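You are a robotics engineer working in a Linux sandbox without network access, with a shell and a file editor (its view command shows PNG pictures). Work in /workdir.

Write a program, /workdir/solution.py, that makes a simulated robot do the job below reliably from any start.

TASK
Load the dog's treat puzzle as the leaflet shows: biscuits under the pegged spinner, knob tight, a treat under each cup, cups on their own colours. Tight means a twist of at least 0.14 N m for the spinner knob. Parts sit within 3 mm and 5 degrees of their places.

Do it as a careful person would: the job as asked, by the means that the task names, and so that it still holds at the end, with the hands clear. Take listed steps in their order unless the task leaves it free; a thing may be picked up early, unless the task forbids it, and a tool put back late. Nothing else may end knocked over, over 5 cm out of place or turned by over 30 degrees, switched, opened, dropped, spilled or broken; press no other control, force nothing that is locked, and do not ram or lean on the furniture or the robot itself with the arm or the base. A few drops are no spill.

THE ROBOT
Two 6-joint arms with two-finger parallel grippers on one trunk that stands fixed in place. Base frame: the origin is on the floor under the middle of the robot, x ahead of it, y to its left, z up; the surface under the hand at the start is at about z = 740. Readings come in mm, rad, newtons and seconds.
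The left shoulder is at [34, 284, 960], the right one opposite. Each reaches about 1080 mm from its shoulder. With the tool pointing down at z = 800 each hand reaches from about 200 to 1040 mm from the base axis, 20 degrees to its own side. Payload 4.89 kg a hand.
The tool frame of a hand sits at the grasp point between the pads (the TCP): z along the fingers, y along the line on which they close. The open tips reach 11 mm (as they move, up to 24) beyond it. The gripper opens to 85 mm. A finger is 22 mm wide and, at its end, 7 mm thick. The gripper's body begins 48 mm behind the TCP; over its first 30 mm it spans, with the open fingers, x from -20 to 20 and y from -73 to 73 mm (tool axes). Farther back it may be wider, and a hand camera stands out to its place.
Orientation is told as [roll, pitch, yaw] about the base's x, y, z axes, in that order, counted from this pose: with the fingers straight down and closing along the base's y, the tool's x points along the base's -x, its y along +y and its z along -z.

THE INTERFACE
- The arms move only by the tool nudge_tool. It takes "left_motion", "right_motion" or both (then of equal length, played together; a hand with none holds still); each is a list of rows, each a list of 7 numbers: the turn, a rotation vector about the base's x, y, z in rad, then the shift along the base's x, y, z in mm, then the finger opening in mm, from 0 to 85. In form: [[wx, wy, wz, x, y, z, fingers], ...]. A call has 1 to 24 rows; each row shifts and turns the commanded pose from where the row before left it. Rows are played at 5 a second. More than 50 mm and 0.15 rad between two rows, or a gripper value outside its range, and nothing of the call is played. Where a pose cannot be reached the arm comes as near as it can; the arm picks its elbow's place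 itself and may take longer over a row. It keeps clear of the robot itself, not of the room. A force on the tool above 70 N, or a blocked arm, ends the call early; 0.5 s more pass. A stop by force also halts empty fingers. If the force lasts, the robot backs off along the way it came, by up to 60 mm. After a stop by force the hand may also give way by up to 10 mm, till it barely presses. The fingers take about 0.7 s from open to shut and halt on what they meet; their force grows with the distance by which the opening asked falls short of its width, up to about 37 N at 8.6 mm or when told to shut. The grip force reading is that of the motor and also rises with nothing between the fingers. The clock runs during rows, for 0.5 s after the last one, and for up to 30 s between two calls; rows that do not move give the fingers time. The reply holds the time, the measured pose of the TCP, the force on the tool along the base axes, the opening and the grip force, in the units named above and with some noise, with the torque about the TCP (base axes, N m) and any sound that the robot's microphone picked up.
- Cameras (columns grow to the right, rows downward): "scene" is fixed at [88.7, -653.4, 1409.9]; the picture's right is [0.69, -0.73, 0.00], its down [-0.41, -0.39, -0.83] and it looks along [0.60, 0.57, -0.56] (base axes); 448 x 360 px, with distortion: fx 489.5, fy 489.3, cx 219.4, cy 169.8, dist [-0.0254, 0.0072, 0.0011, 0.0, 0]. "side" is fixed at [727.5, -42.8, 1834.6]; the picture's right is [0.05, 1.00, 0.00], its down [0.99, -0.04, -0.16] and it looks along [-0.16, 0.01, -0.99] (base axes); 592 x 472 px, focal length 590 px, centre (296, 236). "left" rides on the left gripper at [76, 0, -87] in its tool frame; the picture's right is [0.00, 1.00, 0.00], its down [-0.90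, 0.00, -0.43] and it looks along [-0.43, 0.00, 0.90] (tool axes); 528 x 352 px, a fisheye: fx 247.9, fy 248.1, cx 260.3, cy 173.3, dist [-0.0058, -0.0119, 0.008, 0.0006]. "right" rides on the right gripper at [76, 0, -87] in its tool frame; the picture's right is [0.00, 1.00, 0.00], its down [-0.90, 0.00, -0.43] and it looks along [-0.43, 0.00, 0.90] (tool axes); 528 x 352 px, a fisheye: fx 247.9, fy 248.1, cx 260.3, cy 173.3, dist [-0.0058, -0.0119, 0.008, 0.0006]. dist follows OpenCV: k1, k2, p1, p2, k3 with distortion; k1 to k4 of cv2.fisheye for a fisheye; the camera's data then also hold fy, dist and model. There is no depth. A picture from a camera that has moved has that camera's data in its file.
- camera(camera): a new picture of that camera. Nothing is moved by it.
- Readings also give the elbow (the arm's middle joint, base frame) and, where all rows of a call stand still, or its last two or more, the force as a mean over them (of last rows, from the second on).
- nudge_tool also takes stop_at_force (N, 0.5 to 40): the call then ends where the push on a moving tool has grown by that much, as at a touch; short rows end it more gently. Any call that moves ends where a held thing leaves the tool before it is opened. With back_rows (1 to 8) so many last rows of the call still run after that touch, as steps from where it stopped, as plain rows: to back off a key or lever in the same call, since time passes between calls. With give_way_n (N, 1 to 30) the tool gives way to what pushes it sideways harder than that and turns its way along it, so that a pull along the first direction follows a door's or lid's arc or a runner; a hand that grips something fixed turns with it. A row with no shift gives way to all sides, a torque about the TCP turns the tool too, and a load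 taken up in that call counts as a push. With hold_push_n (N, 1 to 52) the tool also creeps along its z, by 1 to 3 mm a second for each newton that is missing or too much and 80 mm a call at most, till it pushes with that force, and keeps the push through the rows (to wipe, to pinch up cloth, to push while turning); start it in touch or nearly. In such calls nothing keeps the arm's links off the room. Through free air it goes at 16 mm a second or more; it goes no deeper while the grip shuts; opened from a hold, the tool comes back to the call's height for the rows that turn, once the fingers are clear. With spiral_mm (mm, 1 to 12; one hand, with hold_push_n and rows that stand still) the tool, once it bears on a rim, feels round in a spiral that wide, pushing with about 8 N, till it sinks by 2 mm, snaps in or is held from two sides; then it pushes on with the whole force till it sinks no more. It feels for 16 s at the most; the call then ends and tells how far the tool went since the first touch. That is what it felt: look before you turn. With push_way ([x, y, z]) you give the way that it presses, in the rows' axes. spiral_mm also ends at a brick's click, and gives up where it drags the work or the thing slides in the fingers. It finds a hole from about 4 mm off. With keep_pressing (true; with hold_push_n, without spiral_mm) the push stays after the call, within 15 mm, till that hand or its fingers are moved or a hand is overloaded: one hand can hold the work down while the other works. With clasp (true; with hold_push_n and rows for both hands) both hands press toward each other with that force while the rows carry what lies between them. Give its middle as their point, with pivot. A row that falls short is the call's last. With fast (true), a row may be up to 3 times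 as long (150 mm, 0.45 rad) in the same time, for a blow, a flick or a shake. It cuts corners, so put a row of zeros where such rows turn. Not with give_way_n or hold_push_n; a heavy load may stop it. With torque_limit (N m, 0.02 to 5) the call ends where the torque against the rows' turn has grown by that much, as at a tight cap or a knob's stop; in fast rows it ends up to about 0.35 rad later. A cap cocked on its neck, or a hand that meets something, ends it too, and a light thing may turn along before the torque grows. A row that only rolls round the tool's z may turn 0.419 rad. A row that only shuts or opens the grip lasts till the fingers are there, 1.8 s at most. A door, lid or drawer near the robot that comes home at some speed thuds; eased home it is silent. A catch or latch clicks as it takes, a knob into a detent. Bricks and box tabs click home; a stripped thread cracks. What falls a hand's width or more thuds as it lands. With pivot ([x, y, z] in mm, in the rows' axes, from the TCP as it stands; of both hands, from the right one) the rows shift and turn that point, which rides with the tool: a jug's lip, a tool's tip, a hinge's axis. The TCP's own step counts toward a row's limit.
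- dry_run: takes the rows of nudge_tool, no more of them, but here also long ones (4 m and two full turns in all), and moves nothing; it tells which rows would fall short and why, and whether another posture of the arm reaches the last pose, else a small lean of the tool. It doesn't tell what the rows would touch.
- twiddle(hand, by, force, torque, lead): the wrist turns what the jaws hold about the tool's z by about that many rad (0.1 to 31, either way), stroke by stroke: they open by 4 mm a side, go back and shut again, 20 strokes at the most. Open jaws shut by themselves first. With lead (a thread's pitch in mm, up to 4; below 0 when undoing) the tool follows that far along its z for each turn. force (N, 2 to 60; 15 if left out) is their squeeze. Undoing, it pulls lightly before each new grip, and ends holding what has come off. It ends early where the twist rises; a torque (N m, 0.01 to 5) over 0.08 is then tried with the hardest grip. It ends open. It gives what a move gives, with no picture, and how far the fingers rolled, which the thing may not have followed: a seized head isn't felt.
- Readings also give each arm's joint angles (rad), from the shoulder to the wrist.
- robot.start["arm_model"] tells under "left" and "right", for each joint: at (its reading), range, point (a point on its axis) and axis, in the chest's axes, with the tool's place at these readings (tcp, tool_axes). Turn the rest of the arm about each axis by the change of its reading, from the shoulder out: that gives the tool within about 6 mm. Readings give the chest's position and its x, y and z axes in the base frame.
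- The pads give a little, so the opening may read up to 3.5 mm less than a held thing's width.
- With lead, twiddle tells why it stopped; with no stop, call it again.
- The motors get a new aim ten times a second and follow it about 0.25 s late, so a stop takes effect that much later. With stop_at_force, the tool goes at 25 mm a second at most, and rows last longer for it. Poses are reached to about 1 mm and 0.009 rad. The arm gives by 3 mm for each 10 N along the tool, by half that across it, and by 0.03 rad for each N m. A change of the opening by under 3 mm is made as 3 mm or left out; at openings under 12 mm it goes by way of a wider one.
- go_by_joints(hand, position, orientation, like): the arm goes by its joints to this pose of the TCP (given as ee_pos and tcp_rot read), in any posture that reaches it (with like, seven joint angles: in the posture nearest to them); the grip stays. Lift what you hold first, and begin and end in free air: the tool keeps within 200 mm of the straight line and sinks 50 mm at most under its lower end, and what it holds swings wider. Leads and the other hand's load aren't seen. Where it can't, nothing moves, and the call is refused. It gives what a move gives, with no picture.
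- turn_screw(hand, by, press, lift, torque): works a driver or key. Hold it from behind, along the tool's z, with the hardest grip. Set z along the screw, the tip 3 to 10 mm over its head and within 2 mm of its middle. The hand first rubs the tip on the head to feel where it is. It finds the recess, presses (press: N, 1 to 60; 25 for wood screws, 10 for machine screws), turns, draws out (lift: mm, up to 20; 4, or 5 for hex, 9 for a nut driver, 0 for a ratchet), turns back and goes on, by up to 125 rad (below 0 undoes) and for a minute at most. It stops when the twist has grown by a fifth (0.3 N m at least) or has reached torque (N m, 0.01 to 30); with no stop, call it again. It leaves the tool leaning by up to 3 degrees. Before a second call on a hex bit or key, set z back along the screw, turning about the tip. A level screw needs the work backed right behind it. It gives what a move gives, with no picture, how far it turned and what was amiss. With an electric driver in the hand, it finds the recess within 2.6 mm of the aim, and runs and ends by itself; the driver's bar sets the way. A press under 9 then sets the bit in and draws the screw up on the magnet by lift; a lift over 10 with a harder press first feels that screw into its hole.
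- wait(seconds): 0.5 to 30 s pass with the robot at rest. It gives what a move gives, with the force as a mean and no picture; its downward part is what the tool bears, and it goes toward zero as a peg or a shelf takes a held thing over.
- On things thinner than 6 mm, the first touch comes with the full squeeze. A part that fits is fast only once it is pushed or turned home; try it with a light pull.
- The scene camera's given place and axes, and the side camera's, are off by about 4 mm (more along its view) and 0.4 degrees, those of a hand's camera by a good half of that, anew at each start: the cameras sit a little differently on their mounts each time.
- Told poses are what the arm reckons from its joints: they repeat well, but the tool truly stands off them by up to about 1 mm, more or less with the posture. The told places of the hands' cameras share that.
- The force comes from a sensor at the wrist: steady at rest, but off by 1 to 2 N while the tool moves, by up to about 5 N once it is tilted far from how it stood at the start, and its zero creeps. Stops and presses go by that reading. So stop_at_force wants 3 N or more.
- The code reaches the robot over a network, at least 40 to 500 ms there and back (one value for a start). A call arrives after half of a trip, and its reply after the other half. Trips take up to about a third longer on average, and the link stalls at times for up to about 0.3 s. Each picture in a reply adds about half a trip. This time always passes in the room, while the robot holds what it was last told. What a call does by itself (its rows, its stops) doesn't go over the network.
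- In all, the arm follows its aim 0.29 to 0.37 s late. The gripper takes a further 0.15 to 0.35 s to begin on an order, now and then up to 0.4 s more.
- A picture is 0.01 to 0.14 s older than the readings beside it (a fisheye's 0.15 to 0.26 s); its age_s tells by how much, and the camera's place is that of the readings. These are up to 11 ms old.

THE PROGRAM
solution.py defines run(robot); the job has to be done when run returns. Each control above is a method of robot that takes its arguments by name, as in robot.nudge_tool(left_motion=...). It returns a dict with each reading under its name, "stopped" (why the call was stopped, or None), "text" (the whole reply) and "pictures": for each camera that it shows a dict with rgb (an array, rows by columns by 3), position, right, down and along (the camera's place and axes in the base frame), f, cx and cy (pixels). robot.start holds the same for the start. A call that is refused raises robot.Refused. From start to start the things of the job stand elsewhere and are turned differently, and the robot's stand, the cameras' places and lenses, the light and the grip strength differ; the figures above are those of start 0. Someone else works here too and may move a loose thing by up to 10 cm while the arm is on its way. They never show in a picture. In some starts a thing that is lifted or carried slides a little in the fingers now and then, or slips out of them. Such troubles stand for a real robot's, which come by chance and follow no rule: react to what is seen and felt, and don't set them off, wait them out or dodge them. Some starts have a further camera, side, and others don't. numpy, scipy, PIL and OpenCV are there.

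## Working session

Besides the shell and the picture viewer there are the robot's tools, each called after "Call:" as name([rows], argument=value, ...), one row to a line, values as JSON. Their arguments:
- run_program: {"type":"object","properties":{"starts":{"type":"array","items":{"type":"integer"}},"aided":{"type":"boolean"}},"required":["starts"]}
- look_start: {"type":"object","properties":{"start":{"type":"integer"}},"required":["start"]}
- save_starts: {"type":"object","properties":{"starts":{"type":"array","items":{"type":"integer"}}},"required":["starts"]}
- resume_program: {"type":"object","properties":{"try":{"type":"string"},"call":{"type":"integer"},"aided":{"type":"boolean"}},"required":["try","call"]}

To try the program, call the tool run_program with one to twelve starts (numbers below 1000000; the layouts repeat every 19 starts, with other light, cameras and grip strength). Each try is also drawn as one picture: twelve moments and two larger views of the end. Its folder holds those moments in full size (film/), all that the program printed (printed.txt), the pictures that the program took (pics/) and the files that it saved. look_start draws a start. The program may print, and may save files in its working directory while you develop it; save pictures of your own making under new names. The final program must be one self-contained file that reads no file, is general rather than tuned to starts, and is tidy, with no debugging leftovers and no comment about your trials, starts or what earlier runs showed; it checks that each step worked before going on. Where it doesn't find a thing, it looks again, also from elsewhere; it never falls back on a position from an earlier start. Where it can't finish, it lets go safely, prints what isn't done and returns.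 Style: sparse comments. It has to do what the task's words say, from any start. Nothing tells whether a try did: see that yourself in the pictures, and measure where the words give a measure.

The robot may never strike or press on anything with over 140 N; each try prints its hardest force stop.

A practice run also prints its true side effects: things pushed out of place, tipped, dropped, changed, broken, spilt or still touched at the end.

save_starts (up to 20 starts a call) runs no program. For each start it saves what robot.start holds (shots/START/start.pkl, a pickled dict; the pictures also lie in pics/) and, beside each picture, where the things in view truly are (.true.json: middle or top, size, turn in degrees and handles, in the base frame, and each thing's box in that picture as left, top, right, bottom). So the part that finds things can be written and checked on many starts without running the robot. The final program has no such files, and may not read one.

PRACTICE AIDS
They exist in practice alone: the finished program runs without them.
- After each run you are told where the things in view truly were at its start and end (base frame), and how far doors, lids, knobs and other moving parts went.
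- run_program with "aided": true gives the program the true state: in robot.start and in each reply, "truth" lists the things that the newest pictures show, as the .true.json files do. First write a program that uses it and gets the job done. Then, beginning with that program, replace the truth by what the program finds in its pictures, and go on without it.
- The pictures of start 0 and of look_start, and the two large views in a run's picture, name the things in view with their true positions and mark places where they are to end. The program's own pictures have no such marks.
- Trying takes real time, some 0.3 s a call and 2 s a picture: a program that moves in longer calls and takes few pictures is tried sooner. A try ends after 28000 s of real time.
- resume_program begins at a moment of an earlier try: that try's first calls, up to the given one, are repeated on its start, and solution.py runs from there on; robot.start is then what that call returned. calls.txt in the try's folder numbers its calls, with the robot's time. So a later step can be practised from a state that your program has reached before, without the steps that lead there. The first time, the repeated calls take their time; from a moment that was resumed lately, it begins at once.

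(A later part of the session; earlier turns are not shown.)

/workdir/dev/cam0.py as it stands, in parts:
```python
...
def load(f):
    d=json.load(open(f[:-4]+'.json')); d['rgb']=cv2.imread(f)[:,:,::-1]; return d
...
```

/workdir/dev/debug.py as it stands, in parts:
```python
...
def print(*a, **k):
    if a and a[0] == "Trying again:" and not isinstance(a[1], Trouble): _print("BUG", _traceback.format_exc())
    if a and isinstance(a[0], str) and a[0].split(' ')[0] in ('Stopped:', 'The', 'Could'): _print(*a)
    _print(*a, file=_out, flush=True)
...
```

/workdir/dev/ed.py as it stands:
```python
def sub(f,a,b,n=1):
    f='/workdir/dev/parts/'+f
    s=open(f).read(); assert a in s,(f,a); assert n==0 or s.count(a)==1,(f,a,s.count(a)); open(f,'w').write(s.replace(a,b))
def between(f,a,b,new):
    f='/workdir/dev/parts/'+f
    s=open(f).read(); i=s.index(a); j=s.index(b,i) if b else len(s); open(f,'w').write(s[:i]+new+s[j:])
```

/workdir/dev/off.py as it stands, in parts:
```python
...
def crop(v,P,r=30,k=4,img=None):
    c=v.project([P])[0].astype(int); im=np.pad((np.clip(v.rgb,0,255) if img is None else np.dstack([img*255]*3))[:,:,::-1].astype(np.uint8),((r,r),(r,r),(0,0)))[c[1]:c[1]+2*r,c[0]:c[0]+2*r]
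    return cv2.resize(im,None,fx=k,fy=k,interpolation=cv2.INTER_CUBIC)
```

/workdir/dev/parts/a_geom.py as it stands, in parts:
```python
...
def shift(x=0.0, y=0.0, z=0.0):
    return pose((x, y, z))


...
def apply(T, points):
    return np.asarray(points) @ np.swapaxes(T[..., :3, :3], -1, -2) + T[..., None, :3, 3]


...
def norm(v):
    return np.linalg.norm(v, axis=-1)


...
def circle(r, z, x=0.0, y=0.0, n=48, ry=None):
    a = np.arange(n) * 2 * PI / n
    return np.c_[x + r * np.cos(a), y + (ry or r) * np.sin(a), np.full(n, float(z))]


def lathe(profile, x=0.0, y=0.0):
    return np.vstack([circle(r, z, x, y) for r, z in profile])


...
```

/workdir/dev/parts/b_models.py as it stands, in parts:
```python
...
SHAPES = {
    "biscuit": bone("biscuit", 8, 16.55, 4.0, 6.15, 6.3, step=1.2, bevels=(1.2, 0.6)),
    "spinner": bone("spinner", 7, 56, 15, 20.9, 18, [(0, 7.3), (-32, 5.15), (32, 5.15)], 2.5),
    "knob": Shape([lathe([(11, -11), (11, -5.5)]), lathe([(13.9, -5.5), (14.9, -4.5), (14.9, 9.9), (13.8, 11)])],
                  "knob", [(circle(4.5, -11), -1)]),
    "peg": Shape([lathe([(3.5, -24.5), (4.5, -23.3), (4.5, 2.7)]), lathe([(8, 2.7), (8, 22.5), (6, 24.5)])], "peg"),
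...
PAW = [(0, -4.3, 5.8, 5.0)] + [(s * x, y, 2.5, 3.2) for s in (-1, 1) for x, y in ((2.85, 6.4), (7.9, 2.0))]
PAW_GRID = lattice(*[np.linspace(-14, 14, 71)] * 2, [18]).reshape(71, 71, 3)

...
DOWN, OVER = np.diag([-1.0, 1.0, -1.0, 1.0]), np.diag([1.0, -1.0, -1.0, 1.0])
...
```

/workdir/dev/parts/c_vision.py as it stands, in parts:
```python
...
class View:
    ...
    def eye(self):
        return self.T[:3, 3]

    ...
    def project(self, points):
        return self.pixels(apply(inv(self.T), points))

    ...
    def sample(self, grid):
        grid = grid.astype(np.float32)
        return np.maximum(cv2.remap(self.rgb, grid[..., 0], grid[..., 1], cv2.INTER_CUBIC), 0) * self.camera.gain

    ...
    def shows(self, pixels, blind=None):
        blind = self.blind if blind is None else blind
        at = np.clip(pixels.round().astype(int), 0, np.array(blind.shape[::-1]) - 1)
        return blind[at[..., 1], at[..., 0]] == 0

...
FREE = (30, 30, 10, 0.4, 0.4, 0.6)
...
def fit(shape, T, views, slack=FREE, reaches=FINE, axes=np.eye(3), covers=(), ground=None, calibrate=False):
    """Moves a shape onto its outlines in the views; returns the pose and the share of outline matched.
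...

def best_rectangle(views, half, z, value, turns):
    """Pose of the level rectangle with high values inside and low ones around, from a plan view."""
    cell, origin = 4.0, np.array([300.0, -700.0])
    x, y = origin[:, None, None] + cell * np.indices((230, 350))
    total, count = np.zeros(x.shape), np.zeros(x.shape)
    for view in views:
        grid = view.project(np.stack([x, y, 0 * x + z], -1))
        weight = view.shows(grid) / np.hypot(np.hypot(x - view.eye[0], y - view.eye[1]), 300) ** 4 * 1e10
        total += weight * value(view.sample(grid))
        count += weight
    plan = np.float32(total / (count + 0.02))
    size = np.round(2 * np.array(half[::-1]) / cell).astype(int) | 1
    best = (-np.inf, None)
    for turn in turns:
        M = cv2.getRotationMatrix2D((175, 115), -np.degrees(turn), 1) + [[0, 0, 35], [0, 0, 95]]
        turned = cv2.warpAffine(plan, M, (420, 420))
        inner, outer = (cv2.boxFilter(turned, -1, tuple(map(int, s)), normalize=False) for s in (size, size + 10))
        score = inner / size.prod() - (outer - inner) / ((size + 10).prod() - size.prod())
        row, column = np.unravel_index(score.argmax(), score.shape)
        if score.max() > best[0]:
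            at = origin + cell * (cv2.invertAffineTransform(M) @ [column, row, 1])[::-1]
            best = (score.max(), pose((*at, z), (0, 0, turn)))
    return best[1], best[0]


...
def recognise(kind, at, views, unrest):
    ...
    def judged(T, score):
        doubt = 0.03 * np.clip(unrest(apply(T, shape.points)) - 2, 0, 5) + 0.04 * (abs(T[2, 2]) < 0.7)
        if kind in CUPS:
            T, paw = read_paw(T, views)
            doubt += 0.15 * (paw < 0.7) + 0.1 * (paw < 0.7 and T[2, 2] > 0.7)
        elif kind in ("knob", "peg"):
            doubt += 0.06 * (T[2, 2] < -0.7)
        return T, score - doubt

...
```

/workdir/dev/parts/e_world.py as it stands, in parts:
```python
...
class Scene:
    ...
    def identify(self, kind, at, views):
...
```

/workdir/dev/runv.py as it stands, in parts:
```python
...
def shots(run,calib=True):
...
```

```bash
cd /workdir/dev; cat pics2.py; cat > t35.py <<'EOF'
from runv import *
import sys,off
off.note=lambda *a:None
ims=[]
for run in sys.argv[1:]:
    sc,out,cams=shots(run); last={}
    for k,(a,b) in enumerate(zip(out[14:],out[15:])):
        ta,tb=[[t for t in s.truth if 'knob' in t['name'] and 'centre' in t] for s in (a,b)]
        if not ta or not tb or ta[0]['centre']!=tb[0]['centre'] or a.w<80 or b.w<80 or b.i-a.i>2: continue
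        t=ta[0]; c=np.array(t['centre'])
        if c[2]>798 or max(norm(s.v.eye-c) for s in (a,b))>260 or not all(s.v.shows(s.v.project(c+circle(16,0,n=6))).all() for s in (a,b)): continue
        vs=[a.v,b.v]; r=[]
        for R in (np.eye(4),OVER):
            T,q=fit(SHAPES['knob'],shift(*c)@R,vs,FREE,(10,6,3,2)); T,q=fit(SHAPES['knob'],T,vs)
            up=T if T[2,2]>0 else T@OVER
            d=[]
            for v in vs:
                lum=lambda P: np.median(v.sample(v.project(apply(up,P))[None]).sum(-1))
                d.append(lum(circle(2.5,11))/lum(circle(8,11)))
            r.append(f'{q:.2f} dz {T[2,3]-c[2]:.1f} tilt {np.degrees(np.arccos(T[2,2])):.0f} hole {np.round(d,2)}')
        th=sc.identify('knob',c,vs)
        print(run,a.i,c,t['tilt'],r,'=>',round(np.degrees(np.arccos(th.T[2,2]))),round(th.score,2),flush=True)
        if t['tilt']>100: ims+= [crop(v,c) for v in vs]
if ims: cv2.imwrite('/workdir/v/a.png',np.vstack([np.hstack((ims+[0*ims[0]]*6)[i:i+6]) for i in range(0,len(ims),6)]))
EOF
python t35.py 020_start24 020_start25 020_start37 020_start45 020_start49 > /tmp/o1 2>&1 & python t35.py 022_start57 022_start61 022_start63 022_start58 022_start60 >/tmp/o2 2>&1; wait; cat /tmp/o1 /tmp/o2
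```

```text
import sys,pickle,cv2,numpy as np
ims=[]
for a in sys.argv[1:]:
    run,calls=a.split(':'); st,log=pickle.load(open(f'/workdir/runs/{run}/log.pkl','rb'))
    for c in map(int,calls.split(',')):
        while log[c-1][0]!='camera': c+=1
        n,kw,o=log[c-1]
        im=cv2.imdecode(o['pictures'][kw['camera']]['rgb'],1)[:,:,::-1].copy(); cv2.putText(im,f'{run[-2:]} {c}',(5,20),0,.6,(255,255,255),2); ims.append(im)
while len(ims)%3: ims.append(0*ims[0])
cv2.imwrite('/workdir/v/a.png',np.vstack([np.hstack(ims[i:i+3]) for i in range(0,len(ims),3)]))
020_start24 110 [916.  19. 759.] 0 ['0.86 dz -0.7 tilt 3 hole [1.   0.99]', '0.67 dz 4.6 tilt 177 hole [1.01 0.99]'] => 3 0.86
020_start24 127 [854. 280. 759.] 0 ['0.83 dz -0.6 tilt 3 hole [1.01 1.01]', '0.66 dz 5.0 tilt 178 hole [1.   1.01]'] => 3 0.83
020_start25 117 [673. 391. 759.] 0 ['0.88 dz -0.7 tilt 1 hole [1. 1.]', '0.69 dz 4.6 tilt 180 hole [1. 1.]'] => 1 0.88
020_start37 63 [809. 139. 759.] 0 ['0.73 dz 0.2 tilt 11 hole [1.01 1.  ]', '0.53 dz 5.5 tilt 173 hole [1. 1.]'] => 11 0.73
020_start37 141 [809. 139. 759.] 0 ['0.81 dz -0.3 tilt 7 hole [1. 1.]', '0.64 dz 5.3 tilt 174 hole [1. 1.]'] => 7 0.81
020_start45 39 [692.  92. 759.] 0 ['0.76 dz 0.3 tilt 7 hole [1. 1.]', '0.59 dz 3.6 tilt 171 hole [1.   0.99]'] => 7 0.76
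020_start45 119 [692.  92. 759.] 0 ['0.70 dz -1.1 tilt 6 hole [1.01 1.  ]', '0.57 dz 4.1 tilt 174 hole [1.01 1.  ]'] => 6 0.7
020_start49 89 [911. 182. 759.] 0 ['0.88 dz -0.7 tilt 5 hole [1. 1.]', '0.68 dz 4.6 tilt 177 hole [0.99 1.  ]'] => 5 0.88
020_start49 114 [911. 182. 759.] 0 ['0.89 dz -1.1 tilt 1 hole [1.   1.01]', '0.69 dz 4.4 tilt 179 hole [1. 1.]'] => 1 0.89
022_start57 39 [759. 147. 759.] 0 ['0.91 dz -0.4 tilt 0 hole [1.01 1.  ]', '0.70 dz 5.1 tilt 179 hole [0.99 0.99]'] => 0 0.91
022_start57 148 [759. 147. 759.] 0 ['0.87 dz 0.3 tilt 1 hole [1.01 1.  ]', '0.68 dz 6.2 tilt 180 hole [1. 1.]'] => 1 0.87
022_start57 150 [759. 147. 759.] 0 ['0.86 dz -0.4 tilt 2 hole [1. 1.]', '0.68 dz 5.1 tilt 177 hole [1.   1.01]'] => 2 0.86
022_start57 168 [752.  70. 787.] 0 ['0.93 dz -0.4 tilt 2 hole [1. 1.]', '0.73 dz 5.0 tilt 179 hole [1.01 1.  ]'] => 2 0.93
022_start57 170 [752.  70. 787.] 0 ['0.92 dz -0.5 tilt 3 hole [1.   0.99]', '0.69 dz 4.3 tilt 179 hole [1.   1.01]'] => 3 0.92
022_start57 172 [752.  70. 787.] 0 ['0.91 dz 0.2 tilt 2 hole [0.99 1.  ]', '0.71 dz 5.6 tilt 179 hole [1.01 1.01]'] => 2 0.91
022_start61 65 [669. 224. 759.] 0 ['0.86 dz 1.0 tilt 7 hole [1. 1.]', '0.64 dz 4.8 tilt 173 hole [1. 1.]'] => 7 0.86
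022_start61 88 [669. 224. 759.] 0 ['0.92 dz 0.2 tilt 6 hole [1. 1.]', '0.73 dz 6.3 tilt 175 hole [1. 1.]'] => 6 0.92
022_start61 227 [669. 224. 759.] 0 ['0.86 dz -0.1 tilt 3 hole [1. 1.]', '0.68 dz 5.2 tilt 178 hole [1. 1.]'] => 3 0.86
022_start61 253 [862.  51. 787.] 180 ['0.89 dz -4.2 tilt 1 hole [0.75 0.34]', '0.88 dz 1.0 tilt 179 hole [0.31 0.23]'] => 1 0.83
022_start61 255 [862.  51. 787.] 180 ['0.84 dz -6.9 tilt 2 hole [0.45 0.25]', '0.83 dz -1.8 tilt 178 hole [0.23 0.19]'] => 178 0.77
022_start61 257 [862.  51. 787.] 180 ['0.83 dz -3.6 tilt 3 hole [0.23 0.38]', '0.77 dz 1.2 tilt 178 hole [0.25 0.24]'] => 3 0.77
022_start61 300 [855. 243. 759.] 180 ['0.86 dz -4.6 tilt 6 hole [0.29 0.23]', '0.82 dz 0.5 tilt 180 hole [0.16 0.23]'] => 6 0.77
022_start61 334 [757.  52. 792.] 144 ['0.52 dz -2.3 tilt 12 hole [1.9  1.67]', '0.60 dz 1.3 tilt 146 hole [0.2  0.19]'] => 146 0.54
022_start61 336 [757.  52. 792.] 144 ['0.57 dz -8.9 tilt 3 hole [1.36 1.2 ]', '0.55 dz 0.5 tilt 146 hole [0.17 0.18]'] => 3 0.51
022_start61 338 [757.  52. 792.] 144 ['0.53 dz -2.8 tilt 14 hole [1.64 1.83]', '0.57 dz 1.0 tilt 146 hole [0.19 0.21]'] => 146 0.51
022_start61 363 [689. 268. 759.] 180 ['0.82 dz -5.3 tilt 3 hole [0.2  0.31]', '0.81 dz -0.3 tilt 179 hole [0.19 0.27]'] => 179 0.75
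022_start61 382 [661. 220. 763.] 90 ['0.48 dz -3.6 tilt 8 hole [1.   1.15]', '0.37 dz 0.8 tilt 175 hole [0.97 1.13]'] => 90 0.71
022_start61 400 [685. 266. 759.] 0 ['0.79 dz -1.1 tilt 5 hole [1. 1.]', '0.60 dz 3.7 tilt 176 hole [1.01 1.  ]'] => 5 0.79
022_start63 172 [673. 391. 759.] 0 ['0.81 dz -0.9 tilt 1 hole [0.99 0.99]', '0.63 dz 4.5 tilt 177 hole [1.   0.99]'] => 1 0.81
022_start63 194 [746.  76. 787.] 0 ['0.69 dz 1.7 tilt 19 hole [1. 1.]', '0.48 dz 5.6 tilt 165 hole [1. 1.]'] => 19 0.69
022_start58 93 [696. 485. 759.] 0 ['0.81 dz -1.4 tilt 1 hole [1.01 1.  ]', '0.58 dz 3.0 tilt 175 hole [1.   0.99]'] => 1 0.81
022_start58 147 [696. 485. 759.] 0 ['0.82 dz -1.1 tilt 2 hole [1. 1.]', '0.66 dz 4.3 tilt 179 hole [1. 1.]'] => 2 0.82
022_start58 173 [712. 326. 759.] 180 ['0.86 dz -5.5 tilt 4 hole [0.34 0.14]', '0.87 dz -0.3 tilt 179 hole [0.18 0.15]'] => 179 0.81
022_start58 191 [703. 432. 763.] 90 ['0.54 dz -3.9 tilt 10 hole [1.06 1.15]', '0.43 dz 1.2 tilt 166 hole [1.05 1.11]'] => 90 0.8
022_start58 209 [722. 480. 759.] 0 ['0.89 dz -1.3 tilt 5 hole [1. 1.]', '0.72 dz 3.9 tilt 175 hole [1.01 1.01]'] => 5 0.89
022_start60 165 [713.  93. 759.] 0 ['0.67 dz -1.3 tilt 3 hole [1. 1.]', '0.50 dz 3.9 tilt 173 hole [1. 1.]'] => 3 0.67
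022_start60 187 [766.  66. 787.] 180 ['0.80 dz -5.2 tilt 3 hole [0.04 0.25]', '0.77 dz -0.3 tilt 179 hole [0.06 0.12]'] => 179 0.71
022_start60 189 [766.  66. 787.] 180 ['0.76 dz -5.7 tilt 3 hole [0.33 0.22]', '0.74 dz -0.9 tilt 178 hole [0.12 0.18]'] => 178 0.68
022_start60 191 [766.  66. 787.] 180 ['0.86 dz -5.0 tilt 3 hole [0.25 0.16]', '0.85 dz -0.0 tilt 179 hole [0.18 0.14]'] => 179 0.79
022_start60 210 [ 732. -160.  763.] 90 ['0.55 dz -4.6 tilt 13 hole [0.9  1.03]', '0.46 dz -0.5 tilt 164 hole [1.02 1.14]'] => 90 0.73
022_start60 230 [717. 190. 759.] 0 ['0.86 dz -1.2 tilt 3 hole [1. 1.]', '0.66 dz 4.1 tilt 178 hole [1. 1.]'] => 3 0.86
```

```bash
cd /workdir/dev; cat > /tmp/e.py <<'EOF'
from ed import *
sub('c_vision.py','''        elif kind in ("knob", "peg"):
            doubt += 0.06 * (T[2, 2] < -0.7)
''','''        elif kind == "knob":
            doubt += 0.25 * (T[2, 2] > 0.7 and not blank(apply(T, KNOB_TOP), views))
        elif kind == "peg":
            doubt += 0.06 * (T[2, 2] < -0.7)
''')
sub('c_vision.py','''def best_rectangle(''','''def blank(points, views):
    """Whether a face is evenly bright, without a hole in it."""
    shades = [view.sample(view.project(points)[None]).sum(-1) for view in views if view.shows(view.project(points)).all()]
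    return not shades or np.median([shade.min() / (shade.max() + 1) for shade in shades]) > 0.6


def best_rectangle(''')
sub('b_models.py','''PAW_GRID =''','''KNOB_TOP = lathe([(r, 11) for r in (1, 4, 7)])
PAW_GRID =''')
EOF
PYTHONPATH=. python /tmp/e.py
sed -i "s/d.append(lum(circle(2.5,11))\/lum(circle(8,11)))/sh=v.sample(v.project(apply(up,KNOB_TOP))[None]).sum(-1); d.append(sh.min()\/sh.max())/" t35.py
python t35.py 020_start37 020_start45 022_start58 022_start63 > /tmp/o1 2>&1 & python t35.py 022_start61 022_start60 >/tmp/o2 2>&1; wait; cat /tmp/o1 /tmp/o2
cat > /workdir/solution.py <<'EOF'
import numpy as np
def run(robot):
    def knob(o): return [(t['centre'], t['yaw'], t['tilt']) for t in o.get('truth', []) if 'knob' in t['name']]
    print(robot.start['left_ee_pos'], robot.start['left_joint angles'])
    print(knob(robot.camera(camera='left')))
    o = robot.twiddle(hand='left', by=2.0, force=15, torque=0.25, lead=1.25)
    print(o['text'])
    print(knob(robot.camera(camera='left')))
    o = robot.twiddle(hand='left', by=6.0, force=15, torque=0.25, lead=1.25)
    print(o['text'])
    print(knob(robot.camera(camera='left')))
EOF
```

```text
020_start37 63 [809. 139. 759.] 0 ['0.73 dz 0.2 tilt 11 hole [0.96 0.99]', '0.53 dz 5.5 tilt 173 hole [0.96 0.98]'] => 11 0.73
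020_start37 141 [809. 139. 759.] 0 ['0.81 dz -0.3 tilt 7 hole [0.98 0.96]', '0.64 dz 5.3 tilt 174 hole [0.98 0.95]'] => 7 0.81
020_start45 39 [692.  92. 759.] 0 ['0.76 dz 0.3 tilt 7 hole [0.94 0.94]', '0.59 dz 3.6 tilt 171 hole [0.93 0.94]'] => 7 0.76
020_start45 119 [692.  92. 759.] 0 ['0.70 dz -1.1 tilt 6 hole [0.93 0.94]', '0.57 dz 4.1 tilt 174 hole [0.92 0.94]'] => 6 0.7
022_start58 93 [696. 485. 759.] 0 ['0.81 dz -1.4 tilt 1 hole [0.94 0.94]', '0.58 dz 3.0 tilt 175 hole [0.95 0.95]'] => 1 0.81
022_start58 147 [696. 485. 759.] 0 ['0.82 dz -1.1 tilt 2 hole [0.95 0.94]', '0.66 dz 4.3 tilt 179 hole [0.95 0.93]'] => 2 0.82
022_start58 173 [712. 326. 759.] 180 ['0.86 dz -5.5 tilt 4 hole [0.03 0.  ]', '0.87 dz -0.3 tilt 179 hole [0.08 0.04]'] => 179 0.87
022_start58 191 [703. 432. 763.] 90 ['0.54 dz -3.9 tilt 10 hole [0.25 0.46]', '0.43 dz 1.2 tilt 166 hole [0.23 0.42]'] => 90 0.8
022_start58 209 [722. 480. 759.] 0 ['0.89 dz -1.3 tilt 5 hole [0.96 0.95]', '0.72 dz 3.9 tilt 175 hole [0.96 0.93]'] => 5 0.89
022_start63 172 [673. 391. 759.] 0 ['0.81 dz -0.9 tilt 1 hole [0.96 0.97]', '0.63 dz 4.5 tilt 177 hole [0.97 0.97]'] => 1 0.81
022_start63 194 [746.  76. 787.] 0 ['0.69 dz 1.7 tilt 19 hole [0.96 0.97]', '0.48 dz 5.6 tilt 165 hole [0.96 0.96]'] => 19 0.69
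022_start61 65 [669. 224. 759.] 0 ['0.86 dz 1.0 tilt 7 hole [0.96 0.97]', '0.64 dz 4.8 tilt 173 hole [0.96 0.95]'] => 7 0.86
022_start61 88 [669. 224. 759.] 0 ['0.92 dz 0.2 tilt 6 hole [0.97 0.97]', '0.73 dz 6.3 tilt 175 hole [0.96 0.97]'] => 6 0.92
022_start61 227 [669. 224. 759.] 0 ['0.86 dz -0.1 tilt 3 hole [0.97 0.97]', '0.68 dz 5.2 tilt 178 hole [0.97 0.97]'] => 3 0.86
022_start61 253 [862.  51. 787.] 180 ['0.89 dz -4.2 tilt 1 hole [0.24 0.11]', '0.88 dz 1.0 tilt 179 hole [0.27 0.16]'] => 179 0.88
022_start61 255 [862.  51. 787.] 180 ['0.84 dz -6.9 tilt 2 hole [0.1  0.16]', '0.83 dz -1.8 tilt 178 hole [0.2  0.19]'] => 178 0.83
022_start61 257 [862.  51. 787.] 180 ['0.83 dz -3.6 tilt 3 hole [0.14 0.17]', '0.77 dz 1.2 tilt 178 hole [0.14 0.2 ]'] => 178 0.77
022_start61 300 [855. 243. 759.] 180 ['0.86 dz -4.6 tilt 6 hole [0.12 0.17]', '0.82 dz 0.5 tilt 180 hole [0.14 0.21]'] => 180 0.82
022_start61 334 [757.  52. 792.] 144 ['0.52 dz -2.3 tilt 12 hole [0.18 0.09]', '0.60 dz 1.3 tilt 146 hole [0.19 0.08]'] => 146 0.6
022_start61 336 [757.  52. 792.] 144 ['0.57 dz -8.9 tilt 3 hole [0.11 0.11]', '0.55 dz 0.5 tilt 146 hole [0.15 0.18]'] => 146 0.55
022_start61 338 [757.  52. 792.] 144 ['0.53 dz -2.8 tilt 14 hole [0.1  0.18]', '0.57 dz 1.0 tilt 146 hole [0.12 0.19]'] => 146 0.57
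022_start61 363 [689. 268. 759.] 180 ['0.82 dz -5.3 tilt 3 hole [0.04 0.19]', '0.81 dz -0.3 tilt 179 hole [0.14 0.24]'] => 179 0.81
022_start61 382 [661. 220. 763.] 90 ['0.48 dz -3.6 tilt 8 hole [0.53 0.65]', '0.37 dz 0.8 tilt 175 hole [0.41 0.47]'] => 90 0.71
022_start61 400 [685. 266. 759.] 0 ['0.79 dz -1.1 tilt 5 hole [0.96 0.97]', '0.60 dz 3.7 tilt 176 hole [0.96 0.97]'] => 5 0.79
022_start60 165 [713.  93. 759.] 0 ['0.67 dz -1.3 tilt 3 hole [0.97 0.98]', '0.50 dz 3.9 tilt 173 hole [0.96 0.97]'] => 3 0.67
022_start60 187 [766.  66. 787.] 180 ['0.80 dz -5.2 tilt 3 hole [0.02 0.  ]', '0.77 dz -0.3 tilt 179 hole [0.01 0.  ]'] => 179 0.77
022_start60 189 [766.  66. 787.] 180 ['0.76 dz -5.7 tilt 3 hole [0.   0.01]', '0.74 dz -0.9 tilt 178 hole [0.11 0.02]'] => 178 0.74
022_start60 191 [766.  66. 787.] 180 ['0.86 dz -5.0 tilt 3 hole [0.01 0.  ]', '0.85 dz -0.0 tilt 179 hole [0.01 0.02]'] => 179 0.85
022_start60 210 [ 732. -160.  763.] 90 ['0.55 dz -4.6 tilt 13 hole [0.3  0.44]', '0.46 dz -0.5 tilt 164 hole [0.29 0.46]'] => 90 0.73
022_start60 230 [717. 190. 759.] 0 ['0.86 dz -1.2 tilt 3 hole [0.97 0.97]', '0.66 dz 4.1 tilt 178 hole [0.97 0.97]'] => 3 0.86
```

Call:
resume_program(try="022_start61", call=242, aided=true)

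```text
start 61: the program ran to its end; ended at 460 s after 5 calls; force stops 0; side effects: none; picture: runs/023_start61/film.png
truly, at the start (base frame, mm): treat puzzle base middle [790.0, 10.0, 775.0], turned -90.0 degrees; bone biscuit middle [923.0, -17.0, 756.0], turned -65.0 degrees; bone biscuit middle [667.0, 299.0, 756.0], turned -61.0 degrees; bone spinner middle [858.0, 265.0, 755.0], turned 3.0 degrees; lock peg middle [764.0, -266.0, 772.0], turned 137.0 degrees; round treat middle [671.0, -281.0, 756.0], turned 63.0 degrees; red paw cup middle [622.0, -369.0, 762.0], turned -134.0 degrees; round treat middle [623.0, -123.0, 750.0], turned -88.0 degrees; orange paw cup middle [614.0, -224.0, 762.0], turned 40.0 degrees; round treat middle [914.0, -285.0, 756.0], turned -34.0 degrees; blue paw cup middle [714.0, -175.0, 766.0], turned 78.0 degrees; spinner knob middle [669.0, 224.0, 759.0], turned -138.0 degrees; grey feeding mat middle [780.0, 10.0, 754.0], turned -90.0 degrees
truly, at the end (base frame, mm): treat puzzle base middle [790.0, 10.0, 775.0], turned -90.0 degrees; bone biscuit middle [790.0, 105.0, 766.0], turned -1.0 degrees; bone biscuit middle [789.0, -6.0, 766.0], turned 2.0 degrees; bone spinner middle [791.0, 50.0, 783.0], turned -90.0 degrees; lock peg middle [764.0, -266.0, 772.0], turned 137.0 degrees; round treat middle [671.0, -281.0, 756.0], turned 63.0 degrees; red paw cup middle [622.0, -369.0, 762.0], turned -134.0 degrees; round treat middle [623.0, -123.0, 750.0], turned -88.0 degrees; orange paw cup middle [614.0, -224.0, 762.0], turned 40.0 degrees; round treat middle [914.0, -285.0, 756.0], turned -34.0 degrees; blue paw cup middle [714.0, -175.0, 766.0], turned 78.0 degrees; spinner knob middle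 [791.0, 50.0, 808.0], turned 113.0 degrees; grey feeding mat middle [780.0, 10.0, 754.0], turned -90.0 degrees; treat puzzle leaflet middle [1050.0, 10.0, 873.0], turned -90.0 degrees
[790.2, 50.3, 827.8] [0.304, 0.942, 0.0, 0.991, 1.922, 1.571, 0.028]
[([790.0, 50.0, 810.0], -150.0, 0)]
clock: 430.7
left_ee_pos: [791.5, 49.4, 832.2]
left_tcp_rot: [-0.009, -0.003, -2.276]
left_contact_force: [-0.6, 0.2, 1.0]
left_mean force: [-0.26, 0.34, 0.84]
left_wrist_torque: [-0.01, -0.07, 0.01]
left_grip_width: 44.5
left_grasp_force: 0.0
left_joint angles: [0.305, 0.941, 0.0, 0.983, 1.915, 1.571, -1.97]
left_elbow: [384.9, 310.2, 1210.0]
right_ee_pos: [479.9, -500.0, 999.5]
right_tcp_rot: [0.0, -0.003, 0.002]
right_contact_force: [-0.3, 0.2, -0.8]
right_mean force: [-0.24, 0.2, -0.49]
right_wrist_torque: [-0.03, -0.01, 0.01]
right_grip_width: 54.7
right_grasp_force: 0.1
right_joint angles: [-0.508, -0.145, 0.0, 2.08, 1.937, 1.569, -0.51]
right_elbow: [8.9, -384.1, 1380.1]
chest position: [0.2, -0.0, 960.1]
chest axes: [[1.0, 0.0, 0.0], [0.0, 1.0, 0.0], [0.0, 0.0, 1.0]]
fingers rolled: 2.007
strokes: 2
[([790.0, 50.0, 810.0], 97.0, 0)]
clock: 459.6
left_ee_pos: [790.6, 49.9, 831.5]
left_tcp_rot: [-0.014, -0.004, -1.991]
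left_contact_force: [-0.3, 0.8, 0.8]
left_mean force: [-0.61, 0.76, 0.77]
left_wrist_torque: [-0.1, -0.04, 0.01]
left_grip_width: 44.5
left_grasp_force: 0.1
left_joint angles: [0.304, 0.941, 0.0, 0.983, 1.911, 1.569, -1.688]
left_elbow: [385.9, 311.1, 1210.2]
right_ee_pos: [479.9, -500.0, 999.5]
right_tcp_rot: [0.0, -0.003, 0.002]
right_contact_force: [-0.3, 0.2, -0.5]
right_mean force: [-0.22, 0.2, -0.57]
right_wrist_torque: [-0.03, -0.01, 0.01]
right_grip_width: 54.7
right_grasp_force: 0.1
right_joint angles: [-0.508, -0.145, 0.0, 2.08, 1.937, 1.569, -0.51]
right_elbow: [8.9, -384.1, 1380.1]
chest position: [0.2, -0.0, 960.1]
chest axes: [[1.0, 0.0, 0.0], [0.0, 1.0, 0.0], [0.0, 0.0, 1.0]]
fingers rolled: 6.004
strokes: 3
[([791.0, 50.0, 808.0], 113.0, 0)]
```

```bash
cat > /workdir/solution.py <<'EOF'
import numpy as np
def run(robot):
    def knob(o): return [(t['centre'], t['yaw'], t['tilt']) for t in o.get('truth', []) if 'knob' in t['name']]
    o = robot.twiddle(hand='left', by=20, force=15, torque=0.25, lead=1.25)
    print(o['clock'], o['left_ee_pos'], o['left_joint angles'], o['stopped'], o['fingers rolled'], o['strokes'])
    print(knob(robot.camera(camera='left')))
EOF
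cd /workdir; python - <<'EOF'
import pickle
st,log=pickle.load(open('/workdir/runs/022_start61/log.pkl','rb'))
print(log[242][2]['text'][:900])
EOF
```

```text
clock: 444.1
left_ee_pos: [790.5, 49.5, 829.3]
left_tcp_rot: [-0.003, 0.009, 0.248]
left_contact_force: [-0.1, 0.2, 1.2]
left_mean force: [-0.18, 0.24, 1.15]
left_wrist_torque: [-0.02, -0.02, 0.0]
left_grip_width: 0.0
left_grasp_force: 27.1
left_joint angles: [0.304, 0.939, 0.0, 0.995, 1.927, 1.564, 0.55]
left_elbow: [385.1, 311.1, 1210.9]
right_ee_pos: [479.6, -499.8, 999.5]
right_tcp_rot: [0.0, -0.003, 0.002]
right_contact_force: [-0.1, 0.0, -0.6]
right_mean force: [-0.19, 0.17, -0.48]
right_wrist_torque: [-0.01, 0.01, 0.01]
right_grip_width: 54.7
right_grasp_force: 0.0
right_joint angles: [-0.508, -0.145, 0.0, 2.08, 1.937, 1.569, -0.51]
right_elbow: [9.0, -384.1, 1380.1]
chest position: [0.2, -0.0, 960.1]
chest axes: [[1.0, 0.0, 0.0], [0.0, 1.0, 0.0], [0.0, 0.0, 1.0]]
fingers rolled: 2.618
strokes: 2
stopped: the grip shut on nothing
```

Call:
resume_program(try="022_start61", call=242, aided=true)

```text
start 61: the program ran to its end; ended at 444 s after 2 calls; force stops 0; side effects: none; picture: runs/024_start61/film.png
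truly, at the start (base frame, mm): treat puzzle base middle [790.0, 10.0, 775.0], turned -90.0 degrees; bone biscuit middle [923.0, -17.0, 756.0], turned -65.0 degrees; bone biscuit middle [667.0, 299.0, 756.0], turned -61.0 degrees; bone spinner middle [858.0, 265.0, 755.0], turned 3.0 degrees; lock peg middle [764.0, -266.0, 772.0], turned 137.0 degrees; round treat middle [671.0, -281.0, 756.0], turned 63.0 degrees; red paw cup middle [622.0, -369.0, 762.0], turned -134.0 degrees; round treat middle [623.0, -123.0, 750.0], turned -88.0 degrees; orange paw cup middle [614.0, -224.0, 762.0], turned 40.0 degrees; round treat middle [914.0, -285.0, 756.0], turned -34.0 degrees; blue paw cup middle [714.0, -175.0, 766.0], turned 78.0 degrees; spinner knob middle [669.0, 224.0, 759.0], turned -138.0 degrees; grey feeding mat middle [780.0, 10.0, 754.0], turned -90.0 degrees
truly, at the end (base frame, mm): treat puzzle base middle [790.0, 10.0, 775.0], turned -90.0 degrees; bone spinner middle [791.0, 50.0, 783.0], turned -90.0 degrees; lock peg middle [764.0, -266.0, 772.0], turned 137.0 degrees; round treat middle [671.0, -281.0, 756.0], turned 63.0 degrees; red paw cup middle [622.0, -369.0, 762.0], turned -134.0 degrees; round treat middle [623.0, -123.0, 750.0], turned -88.0 degrees; orange paw cup middle [614.0, -224.0, 762.0], turned 40.0 degrees; round treat middle [914.0, -285.0, 756.0], turned -34.0 degrees; blue paw cup middle [714.0, -175.0, 766.0], turned 78.0 degrees; spinner knob middle [862.0, 51.0, 787.0], turned -178.0 degrees; grey feeding mat middle [780.0, 10.0, 754.0], turned -90.0 degrees; treat puzzle leaflet middle [1050.0, 10.0, 873.0], turned -90.0 degrees
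444.1 [790.3, 49.0, 829.2] [0.304, 0.939, 0.0, 0.995, 1.927, 1.564, 0.55] the grip shut on nothing 2.618 2
[([862.0, 51.0, 787.0], -178.0, 180)]
```

```bash
cd /workdir; ls runs/024_start61 runs/024_start61/film; cat runs/024_start61/calls.txt | tail -4 | cut -c1-300
```

```text
runs/024_start61:
calls.txt
film
film.png
pics
printed.txt
solution.py

runs/024_start61/film:
00_420s.png
01_420s.png
02_420s.png
03_444s.png
04_444s.png
05_444s.png
06_444s.png
07_444s.png
08_444s.png
09_444s.png
10_444s.png
11_444s.png
241 420.2 s nudge_tool
242 422.2 s nudge_tool
243 444.1 s twiddle
244 444.3 s camera
```

View /workdir/runs/024_start61/film.png

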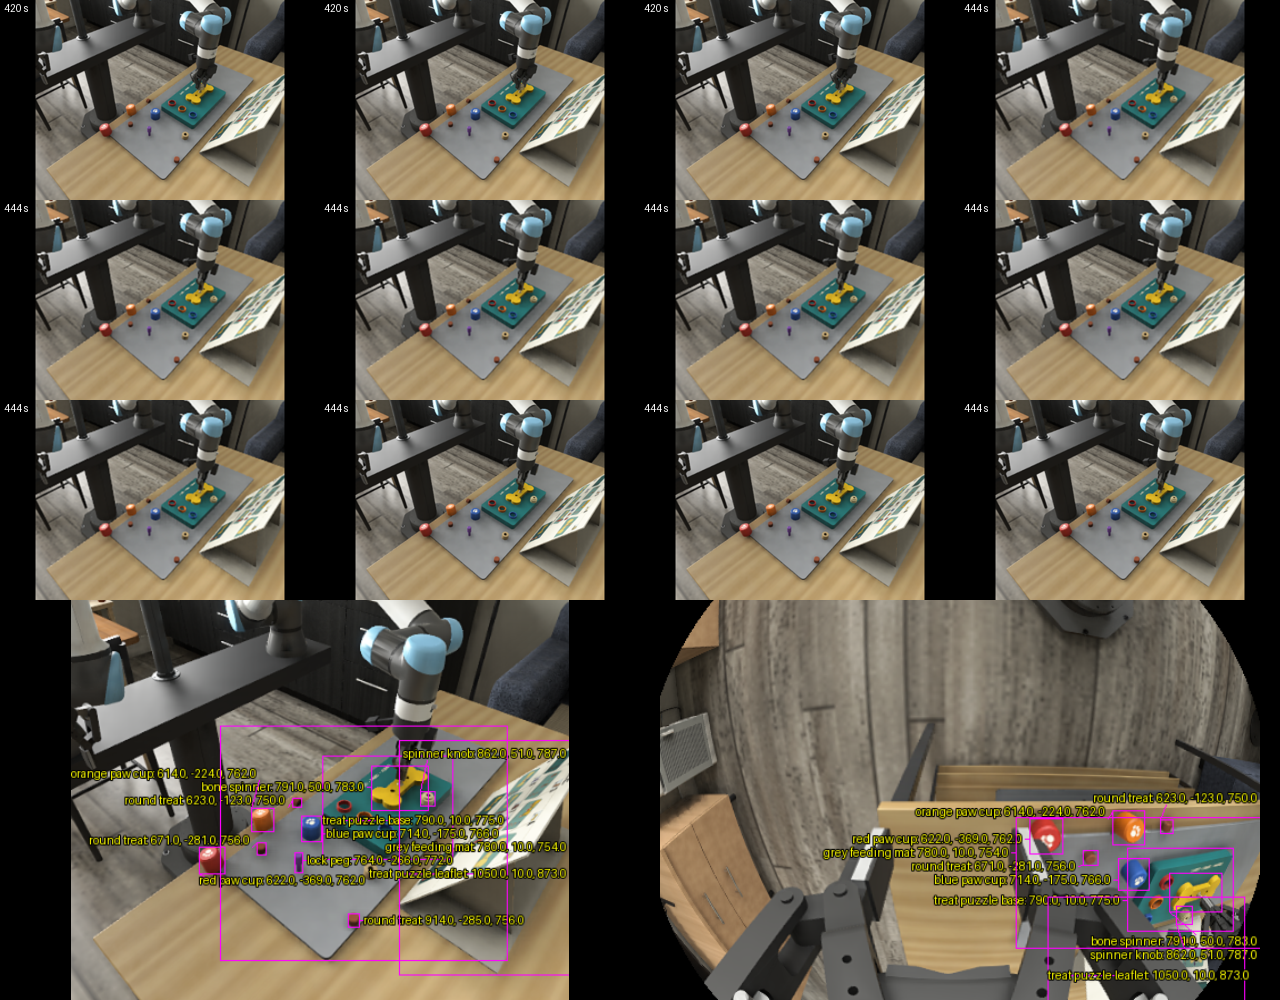

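```bash
cat > /workdir/solution.py <<'EOF'
import numpy as np
def run(robot):
    def look(tag, o):
        c = robot.camera(camera='left')
        print(tag, o['clock'], o['left_ee_pos'], o['left_tcp_rot'], o['left_contact_force'], o['left_grip_width'], o['stopped'], o.get('fingers rolled'), o.get('strokes'), [(t['centre'], t['yaw'], t['tilt']) for t in c.get('truth', []) if 'knob' in t['name']])
    o = robot.twiddle(hand='left', by=2.6, force=15, torque=0.25, lead=1.25); look('one', o)
    for k in range(3):
        o = robot.nudge_tool(left_motion=[[0,0,0.35,0,0,0,o['left_grip_width']]]*3); look('back', o)
    o = robot.twiddle(hand='left', by=2.6, force=15, torque=0.25, lead=1.25); look('two', o)
EOF
```

```text
(no output)
```

Call:
resume_program(try="022_start61", call=242, aided=true)

```text
start 61: the program ran to its end; ended at 439 s after 10 calls; force stops 0; side effects: puzzle knob on the floor; picture: runs/025_start61/film.png
truly, at the start (base frame, mm): treat puzzle base middle [790.0, 10.0, 775.0], turned -90.0 degrees; bone biscuit middle [923.0, -17.0, 756.0], turned -65.0 degrees; bone biscuit middle [667.0, 299.0, 756.0], turned -61.0 degrees; bone spinner middle [858.0, 265.0, 755.0], turned 3.0 degrees; lock peg middle [764.0, -266.0, 772.0], turned 137.0 degrees; round treat middle [671.0, -281.0, 756.0], turned 63.0 degrees; red paw cup middle [622.0, -369.0, 762.0], turned -134.0 degrees; round treat middle [623.0, -123.0, 750.0], turned -88.0 degrees; orange paw cup middle [614.0, -224.0, 762.0], turned 40.0 degrees; round treat middle [914.0, -285.0, 756.0], turned -34.0 degrees; blue paw cup middle [714.0, -175.0, 766.0], turned 78.0 degrees; spinner knob middle [669.0, 224.0, 759.0], turned -138.0 degrees; grey feeding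 mat middle [780.0, 10.0, 754.0], turned -90.0 degrees
truly, at the end (base frame, mm): treat puzzle base middle [790.0, 10.0, 775.0], turned -90.0 degrees; bone spinner middle [791.0, 50.0, 783.0], turned -90.0 degrees; lock peg middle [764.0, -266.0, 772.0], turned 137.0 degrees; round treat middle [671.0, -281.0, 756.0], turned 63.0 degrees; red paw cup middle [622.0, -369.0, 762.0], turned -134.0 degrees; round treat middle [623.0, -123.0, 750.0], turned -88.0 degrees; orange paw cup middle [614.0, -224.0, 762.0], turned 40.0 degrees; round treat middle [914.0, -285.0, 756.0], turned -34.0 degrees; blue paw cup middle [714.0, -175.0, 766.0], turned 78.0 degrees; spinner knob middle [854.0, 785.0, 11.0], turned 147.0 degrees; grey feeding mat middle [780.0, 10.0, 754.0], turned -90.0 degrees; treat puzzle leaflet middle [1050.0, 10.0, 873.0], turned -90.0 degrees
one 430.8 [790.4, 48.5, 832.0] [-0.007, -0.006, -2.875] [-0.4, 0.5, 1.2] 44.5 None 2.601 2 [([864.0, 289.0, 763.0], -92.0, 90)]
back 432.4 [790.6, 48.9, 831.8] [-0.007, -0.005, -1.817] [0.0, 0.2, 0.8] 44.5 None None None [([957.0, 580.0, 755.0], 62.0, 90)]
back 433.9 [790.6, 48.8, 832.1] [-0.005, -0.005, -0.766] [0.2, 0.8, 0.7] 44.5 None None None [([829.0, 775.0, 17.0], 120.0, 128)]
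back 435.4 [790.6, 48.8, 832.2] [-0.005, -0.004, 0.281] [-0.1, 0.6, 0.7] 44.5 None None None [([854.0, 785.0, 11.0], 147.0, 180)]
two 438.5 [790.6, 48.9, 832.1] [-0.005, -0.003, 0.277] [-0.4, 0.3, 0.6] 0.0 the jaws are shut, and hold nothing 0.0 0 [([854.0, 785.0, 11.0], 147.0, 180)]
```

```bash
cat > /workdir/solution.py <<'EOF'
import numpy as np
def run(robot):
    def look(tag, o):
        c = robot.camera(camera='left')
        print(tag, o['clock'], o['left_ee_pos'], o['left_tcp_rot'], o['left_contact_force'], o['left_wrist_torque'], o['left_grip_width'], o['left_grasp_force'], o['stopped'], [(t['centre'], t['yaw'], t['tilt']) for t in c.get('truth', []) if 'knob' in t['name']])
    for k in range(7):
        o = robot.nudge_tool(left_motion=[[0,0,-0.373,0,0,-0.074,24.8]]); look('turn', o)
    o = robot.nudge_tool(left_motion=[[0,0,0,0,0,0,38]]*3); look('open', o)
    o = robot.nudge_tool(left_motion=[[0,0,0,0,0,0,45]]*3); look('open', o)
EOF
```

```text
(no output)
```

Call:
resume_program(try="022_start61", call=242, aided=true)

```text
start 61: the program ran to its end; ended at 434 s after 18 calls; force stops 0; side effects: none; picture: runs/026_start61/film.png
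truly, at the start (base frame, mm): treat puzzle base middle [790.0, 10.0, 775.0], turned -90.0 degrees; bone biscuit middle [923.0, -17.0, 756.0], turned -65.0 degrees; bone biscuit middle [667.0, 299.0, 756.0], turned -61.0 degrees; bone spinner middle [858.0, 265.0, 755.0], turned 3.0 degrees; lock peg middle [764.0, -266.0, 772.0], turned 137.0 degrees; round treat middle [671.0, -281.0, 756.0], turned 63.0 degrees; red paw cup middle [622.0, -369.0, 762.0], turned -134.0 degrees; round treat middle [623.0, -123.0, 750.0], turned -88.0 degrees; orange paw cup middle [614.0, -224.0, 762.0], turned 40.0 degrees; round treat middle [914.0, -285.0, 756.0], turned -34.0 degrees; blue paw cup middle [714.0, -175.0, 766.0], turned 78.0 degrees; spinner knob middle [669.0, 224.0, 759.0], turned -138.0 degrees; grey feeding mat middle [780.0, 10.0, 754.0], turned -90.0 degrees
truly, at the end (base frame, mm): treat puzzle base middle [791.0, 10.0, 775.0], turned -90.0 degrees; bone spinner middle [791.0, 50.0, 783.0], turned -90.0 degrees; lock peg middle [764.0, -266.0, 772.0], turned 137.0 degrees; round treat middle [671.0, -281.0, 756.0], turned 63.0 degrees; red paw cup middle [622.0, -369.0, 762.0], turned -134.0 degrees; round treat middle [623.0, -123.0, 750.0], turned -88.0 degrees; orange paw cup middle [614.0, -224.0, 762.0], turned 40.0 degrees; round treat middle [914.0, -285.0, 756.0], turned -34.0 degrees; blue paw cup middle [714.0, -175.0, 766.0], turned 78.0 degrees; spinner knob middle [791.0, 50.0, 810.0], turned 61.0 degrees; grey feeding mat middle [780.0, 10.0, 754.0], turned -90.0 degrees; treat puzzle leaflet middle [1050.0, 10.0, 873.0], turned -90.0 degrees
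turn 423.2 [790.9, 49.6, 829.3] [0.0, 0.01, -0.642] [-0.3, 0.1, 0.6] [0.0, -0.04, 0.0] 30.1 18.6 None [([791.0, 50.0, 811.0], -171.0, 2)]
turn 424.3 [791.0, 49.8, 829.2] [-0.002, 0.009, -1.018] [0.2, 0.1, 1.0] [-0.02, 0.02, 0.01] 30.1 18.9 None [([791.0, 50.0, 811.0], 167.0, 2)]
turn 425.5 [791.0, 49.9, 829.1] [-0.002, 0.009, -1.393] [0.1, 0.5, 0.7] [-0.07, 0.0, -0.01] 30.1 18.1 None [([791.0, 50.0, 811.0], 146.0, 2)]
turn 426.6 [791.0, 49.9, 829.1] [-0.002, 0.009, -1.759] [0.0, 0.2, 0.5] [-0.03, 0.01, -0.01] 30.1 18.1 None [([791.0, 50.0, 811.0], 125.0, 2)]
turn 427.7 [790.9, 49.9, 828.9] [-0.002, 0.009, -2.14] [0.0, 0.1, 0.5] [-0.03, -0.02, 0.0] 30.1 18.1 None [([791.0, 50.0, 811.0], 103.0, 2)]
turn 428.9 [790.9, 49.9, 828.9] [-0.002, 0.009, -2.508] [-0.6, 0.5, 0.9] [-0.07, -0.07, 0.01] 30.1 17.9 None [([791.0, 50.0, 811.0], 82.0, 2)]
turn 430.0 [790.9, 49.9, 828.8] [-0.002, 0.009, -2.882] [-0.2, 0.2, 1.1] [-0.04, -0.03, 0.01] 30.1 18.2 None [([791.0, 50.0, 811.0], 61.0, 2)]
open 431.9 [790.9, 50.0, 828.8] [-0.002, 0.009, -2.88] [0.0, 0.7, 1.0] [-0.1, -0.01, 0.0] 38.7 0.1 None [([791.0, 50.0, 810.0], 61.0, 0)]
open 433.8 [790.9, 50.0, 828.8] [-0.002, 0.009, -2.88] [-0.2, 0.1, 0.9] [-0.02, -0.02, 0.01] 44.8 0.0 None [([791.0, 50.0, 810.0], 61.0, 0)]
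```

```bash
cat > /workdir/solution.py <<'EOF'
import numpy as np
def run(robot):
    def look(tag, o):
        c = robot.camera(camera='left')
        print(tag, o['clock'], o['left_ee_pos'], o['left_tcp_rot'][2], o['left_contact_force'], o['left_grip_width'], o['left_grasp_force'], (o['stopped'] or '')[:60], [(t['centre'], t['yaw'], t['tilt']) for t in c.get('truth', []) if 'knob' in t['name']])
    for k in range(4):
        o = robot.nudge_tool(left_motion=[[0,0,0,0,0,0,24.8]]*3+[[0,0,-0.13,0,0,0,24.8]]*(5*(k>0))+[[0,0,0,0,0,0,24.8]], hold_push_n=4, push_way=[0,0,-1]); look('turn', o)
        o = robot.nudge_tool(left_motion=[[0,0,0,0,0,0.7,24.8]]*4+[[0,0,0,0,0,0,24.8]]*2); look('pull', o)
    o = robot.twiddle(hand='left', by=6, force=15, torque=0.25, lead=1.25); look('tw', o)
EOF
```

```text
(no output)
```

Call:
resume_program(try="022_start61", call=242, aided=true)

```text
start 61: the program ran to its end; ended at 469 s after 18 calls; force stops 0; side effects: none; picture: runs/027_start61/film.png
truly, at the start (base frame, mm): treat puzzle base middle [790.0, 10.0, 775.0], turned -90.0 degrees; bone biscuit middle [923.0, -17.0, 756.0], turned -65.0 degrees; bone biscuit middle [667.0, 299.0, 756.0], turned -61.0 degrees; bone spinner middle [858.0, 265.0, 755.0], turned 3.0 degrees; lock peg middle [764.0, -266.0, 772.0], turned 137.0 degrees; round treat middle [671.0, -281.0, 756.0], turned 63.0 degrees; red paw cup middle [622.0, -369.0, 762.0], turned -134.0 degrees; round treat middle [623.0, -123.0, 750.0], turned -88.0 degrees; orange paw cup middle [614.0, -224.0, 762.0], turned 40.0 degrees; round treat middle [914.0, -285.0, 756.0], turned -34.0 degrees; blue paw cup middle [714.0, -175.0, 766.0], turned 78.0 degrees; spinner knob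 middle [669.0, 224.0, 759.0], turned -138.0 degrees; grey feeding mat middle [780.0, 10.0, 754.0], turned -90.0 degrees
truly, at the end (base frame, mm): treat puzzle base middle [790.0, 10.0, 775.0], turned -90.0 degrees; bone spinner middle [791.0, 50.0, 783.0], turned -90.0 degrees; lock peg middle [764.0, -266.0, 772.0], turned 137.0 degrees; round treat middle [671.0, -281.0, 756.0], turned 63.0 degrees; red paw cup middle [622.0, -369.0, 762.0], turned -134.0 degrees; round treat middle [623.0, -123.0, 750.0], turned -88.0 degrees; orange paw cup middle [614.0, -224.0, 762.0], turned 40.0 degrees; round treat middle [914.0, -285.0, 756.0], turned -34.0 degrees; blue paw cup middle [714.0, -175.0, 766.0], turned 78.0 degrees; spinner knob middle [791.0, 50.0, 808.0], turned 114.0 degrees; grey feeding mat middle [780.0, 10.0, 754.0], turned -90.0 degrees; treat puzzle leaflet middle [1050.0, 10.0, 873.0], turned -90.0 degrees
turn 423.8 [790.5, 50.2, 827.8] -0.277 [-1.6, 1.0, 4.8] 30.1 18.0  [([791.0, 50.0, 810.0], -150.0, 0)]
pull 425.9 [790.7, 50.3, 828.5] -0.277 [0.1, 0.5, 0.2] 30.1 18.2  [([791.0, 50.0, 811.0], -150.0, 0)]
turn 428.6 [790.6, 50.4, 827.6] -0.92 [-2.6, 2.9, 4.0] 30.1 18.1  [([791.0, 50.0, 810.0], 173.0, 0)]
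pull 430.8 [790.6, 50.4, 827.6] -0.918 [-2.0, 2.3, -0.4] 30.1 18.0  [([791.0, 50.0, 810.0], 173.0, 0)]
turn 433.5 [790.7, 50.5, 827.4] -1.571 [-0.2, 0.9, 3.4] 30.1 18.3  [([791.0, 50.0, 809.0], 136.0, 0)]
pull 435.6 [790.7, 50.5, 827.4] -1.571 [-0.1, 0.4, -1.4] 30.1 17.9  [([791.0, 50.0, 809.0], 136.0, 0)]
turn 438.4 [790.9, 50.4, 827.3] -2.224 [-1.4, 0.6, 3.4] 30.1 18.2  [([791.0, 50.0, 809.0], 98.0, 0)]
pull 440.5 [790.9, 50.4, 827.3] -2.224 [0.3, 0.0, -1.7] 30.1 17.9  [([791.0, 50.0, 809.0], 98.0, 0)]
tw 468.9 [790.4, 50.3, 826.2] -1.948 [0.0, 0.6, 0.5] 44.5 0.0  [([791.0, 50.0, 808.0], 114.0, 0)]
```

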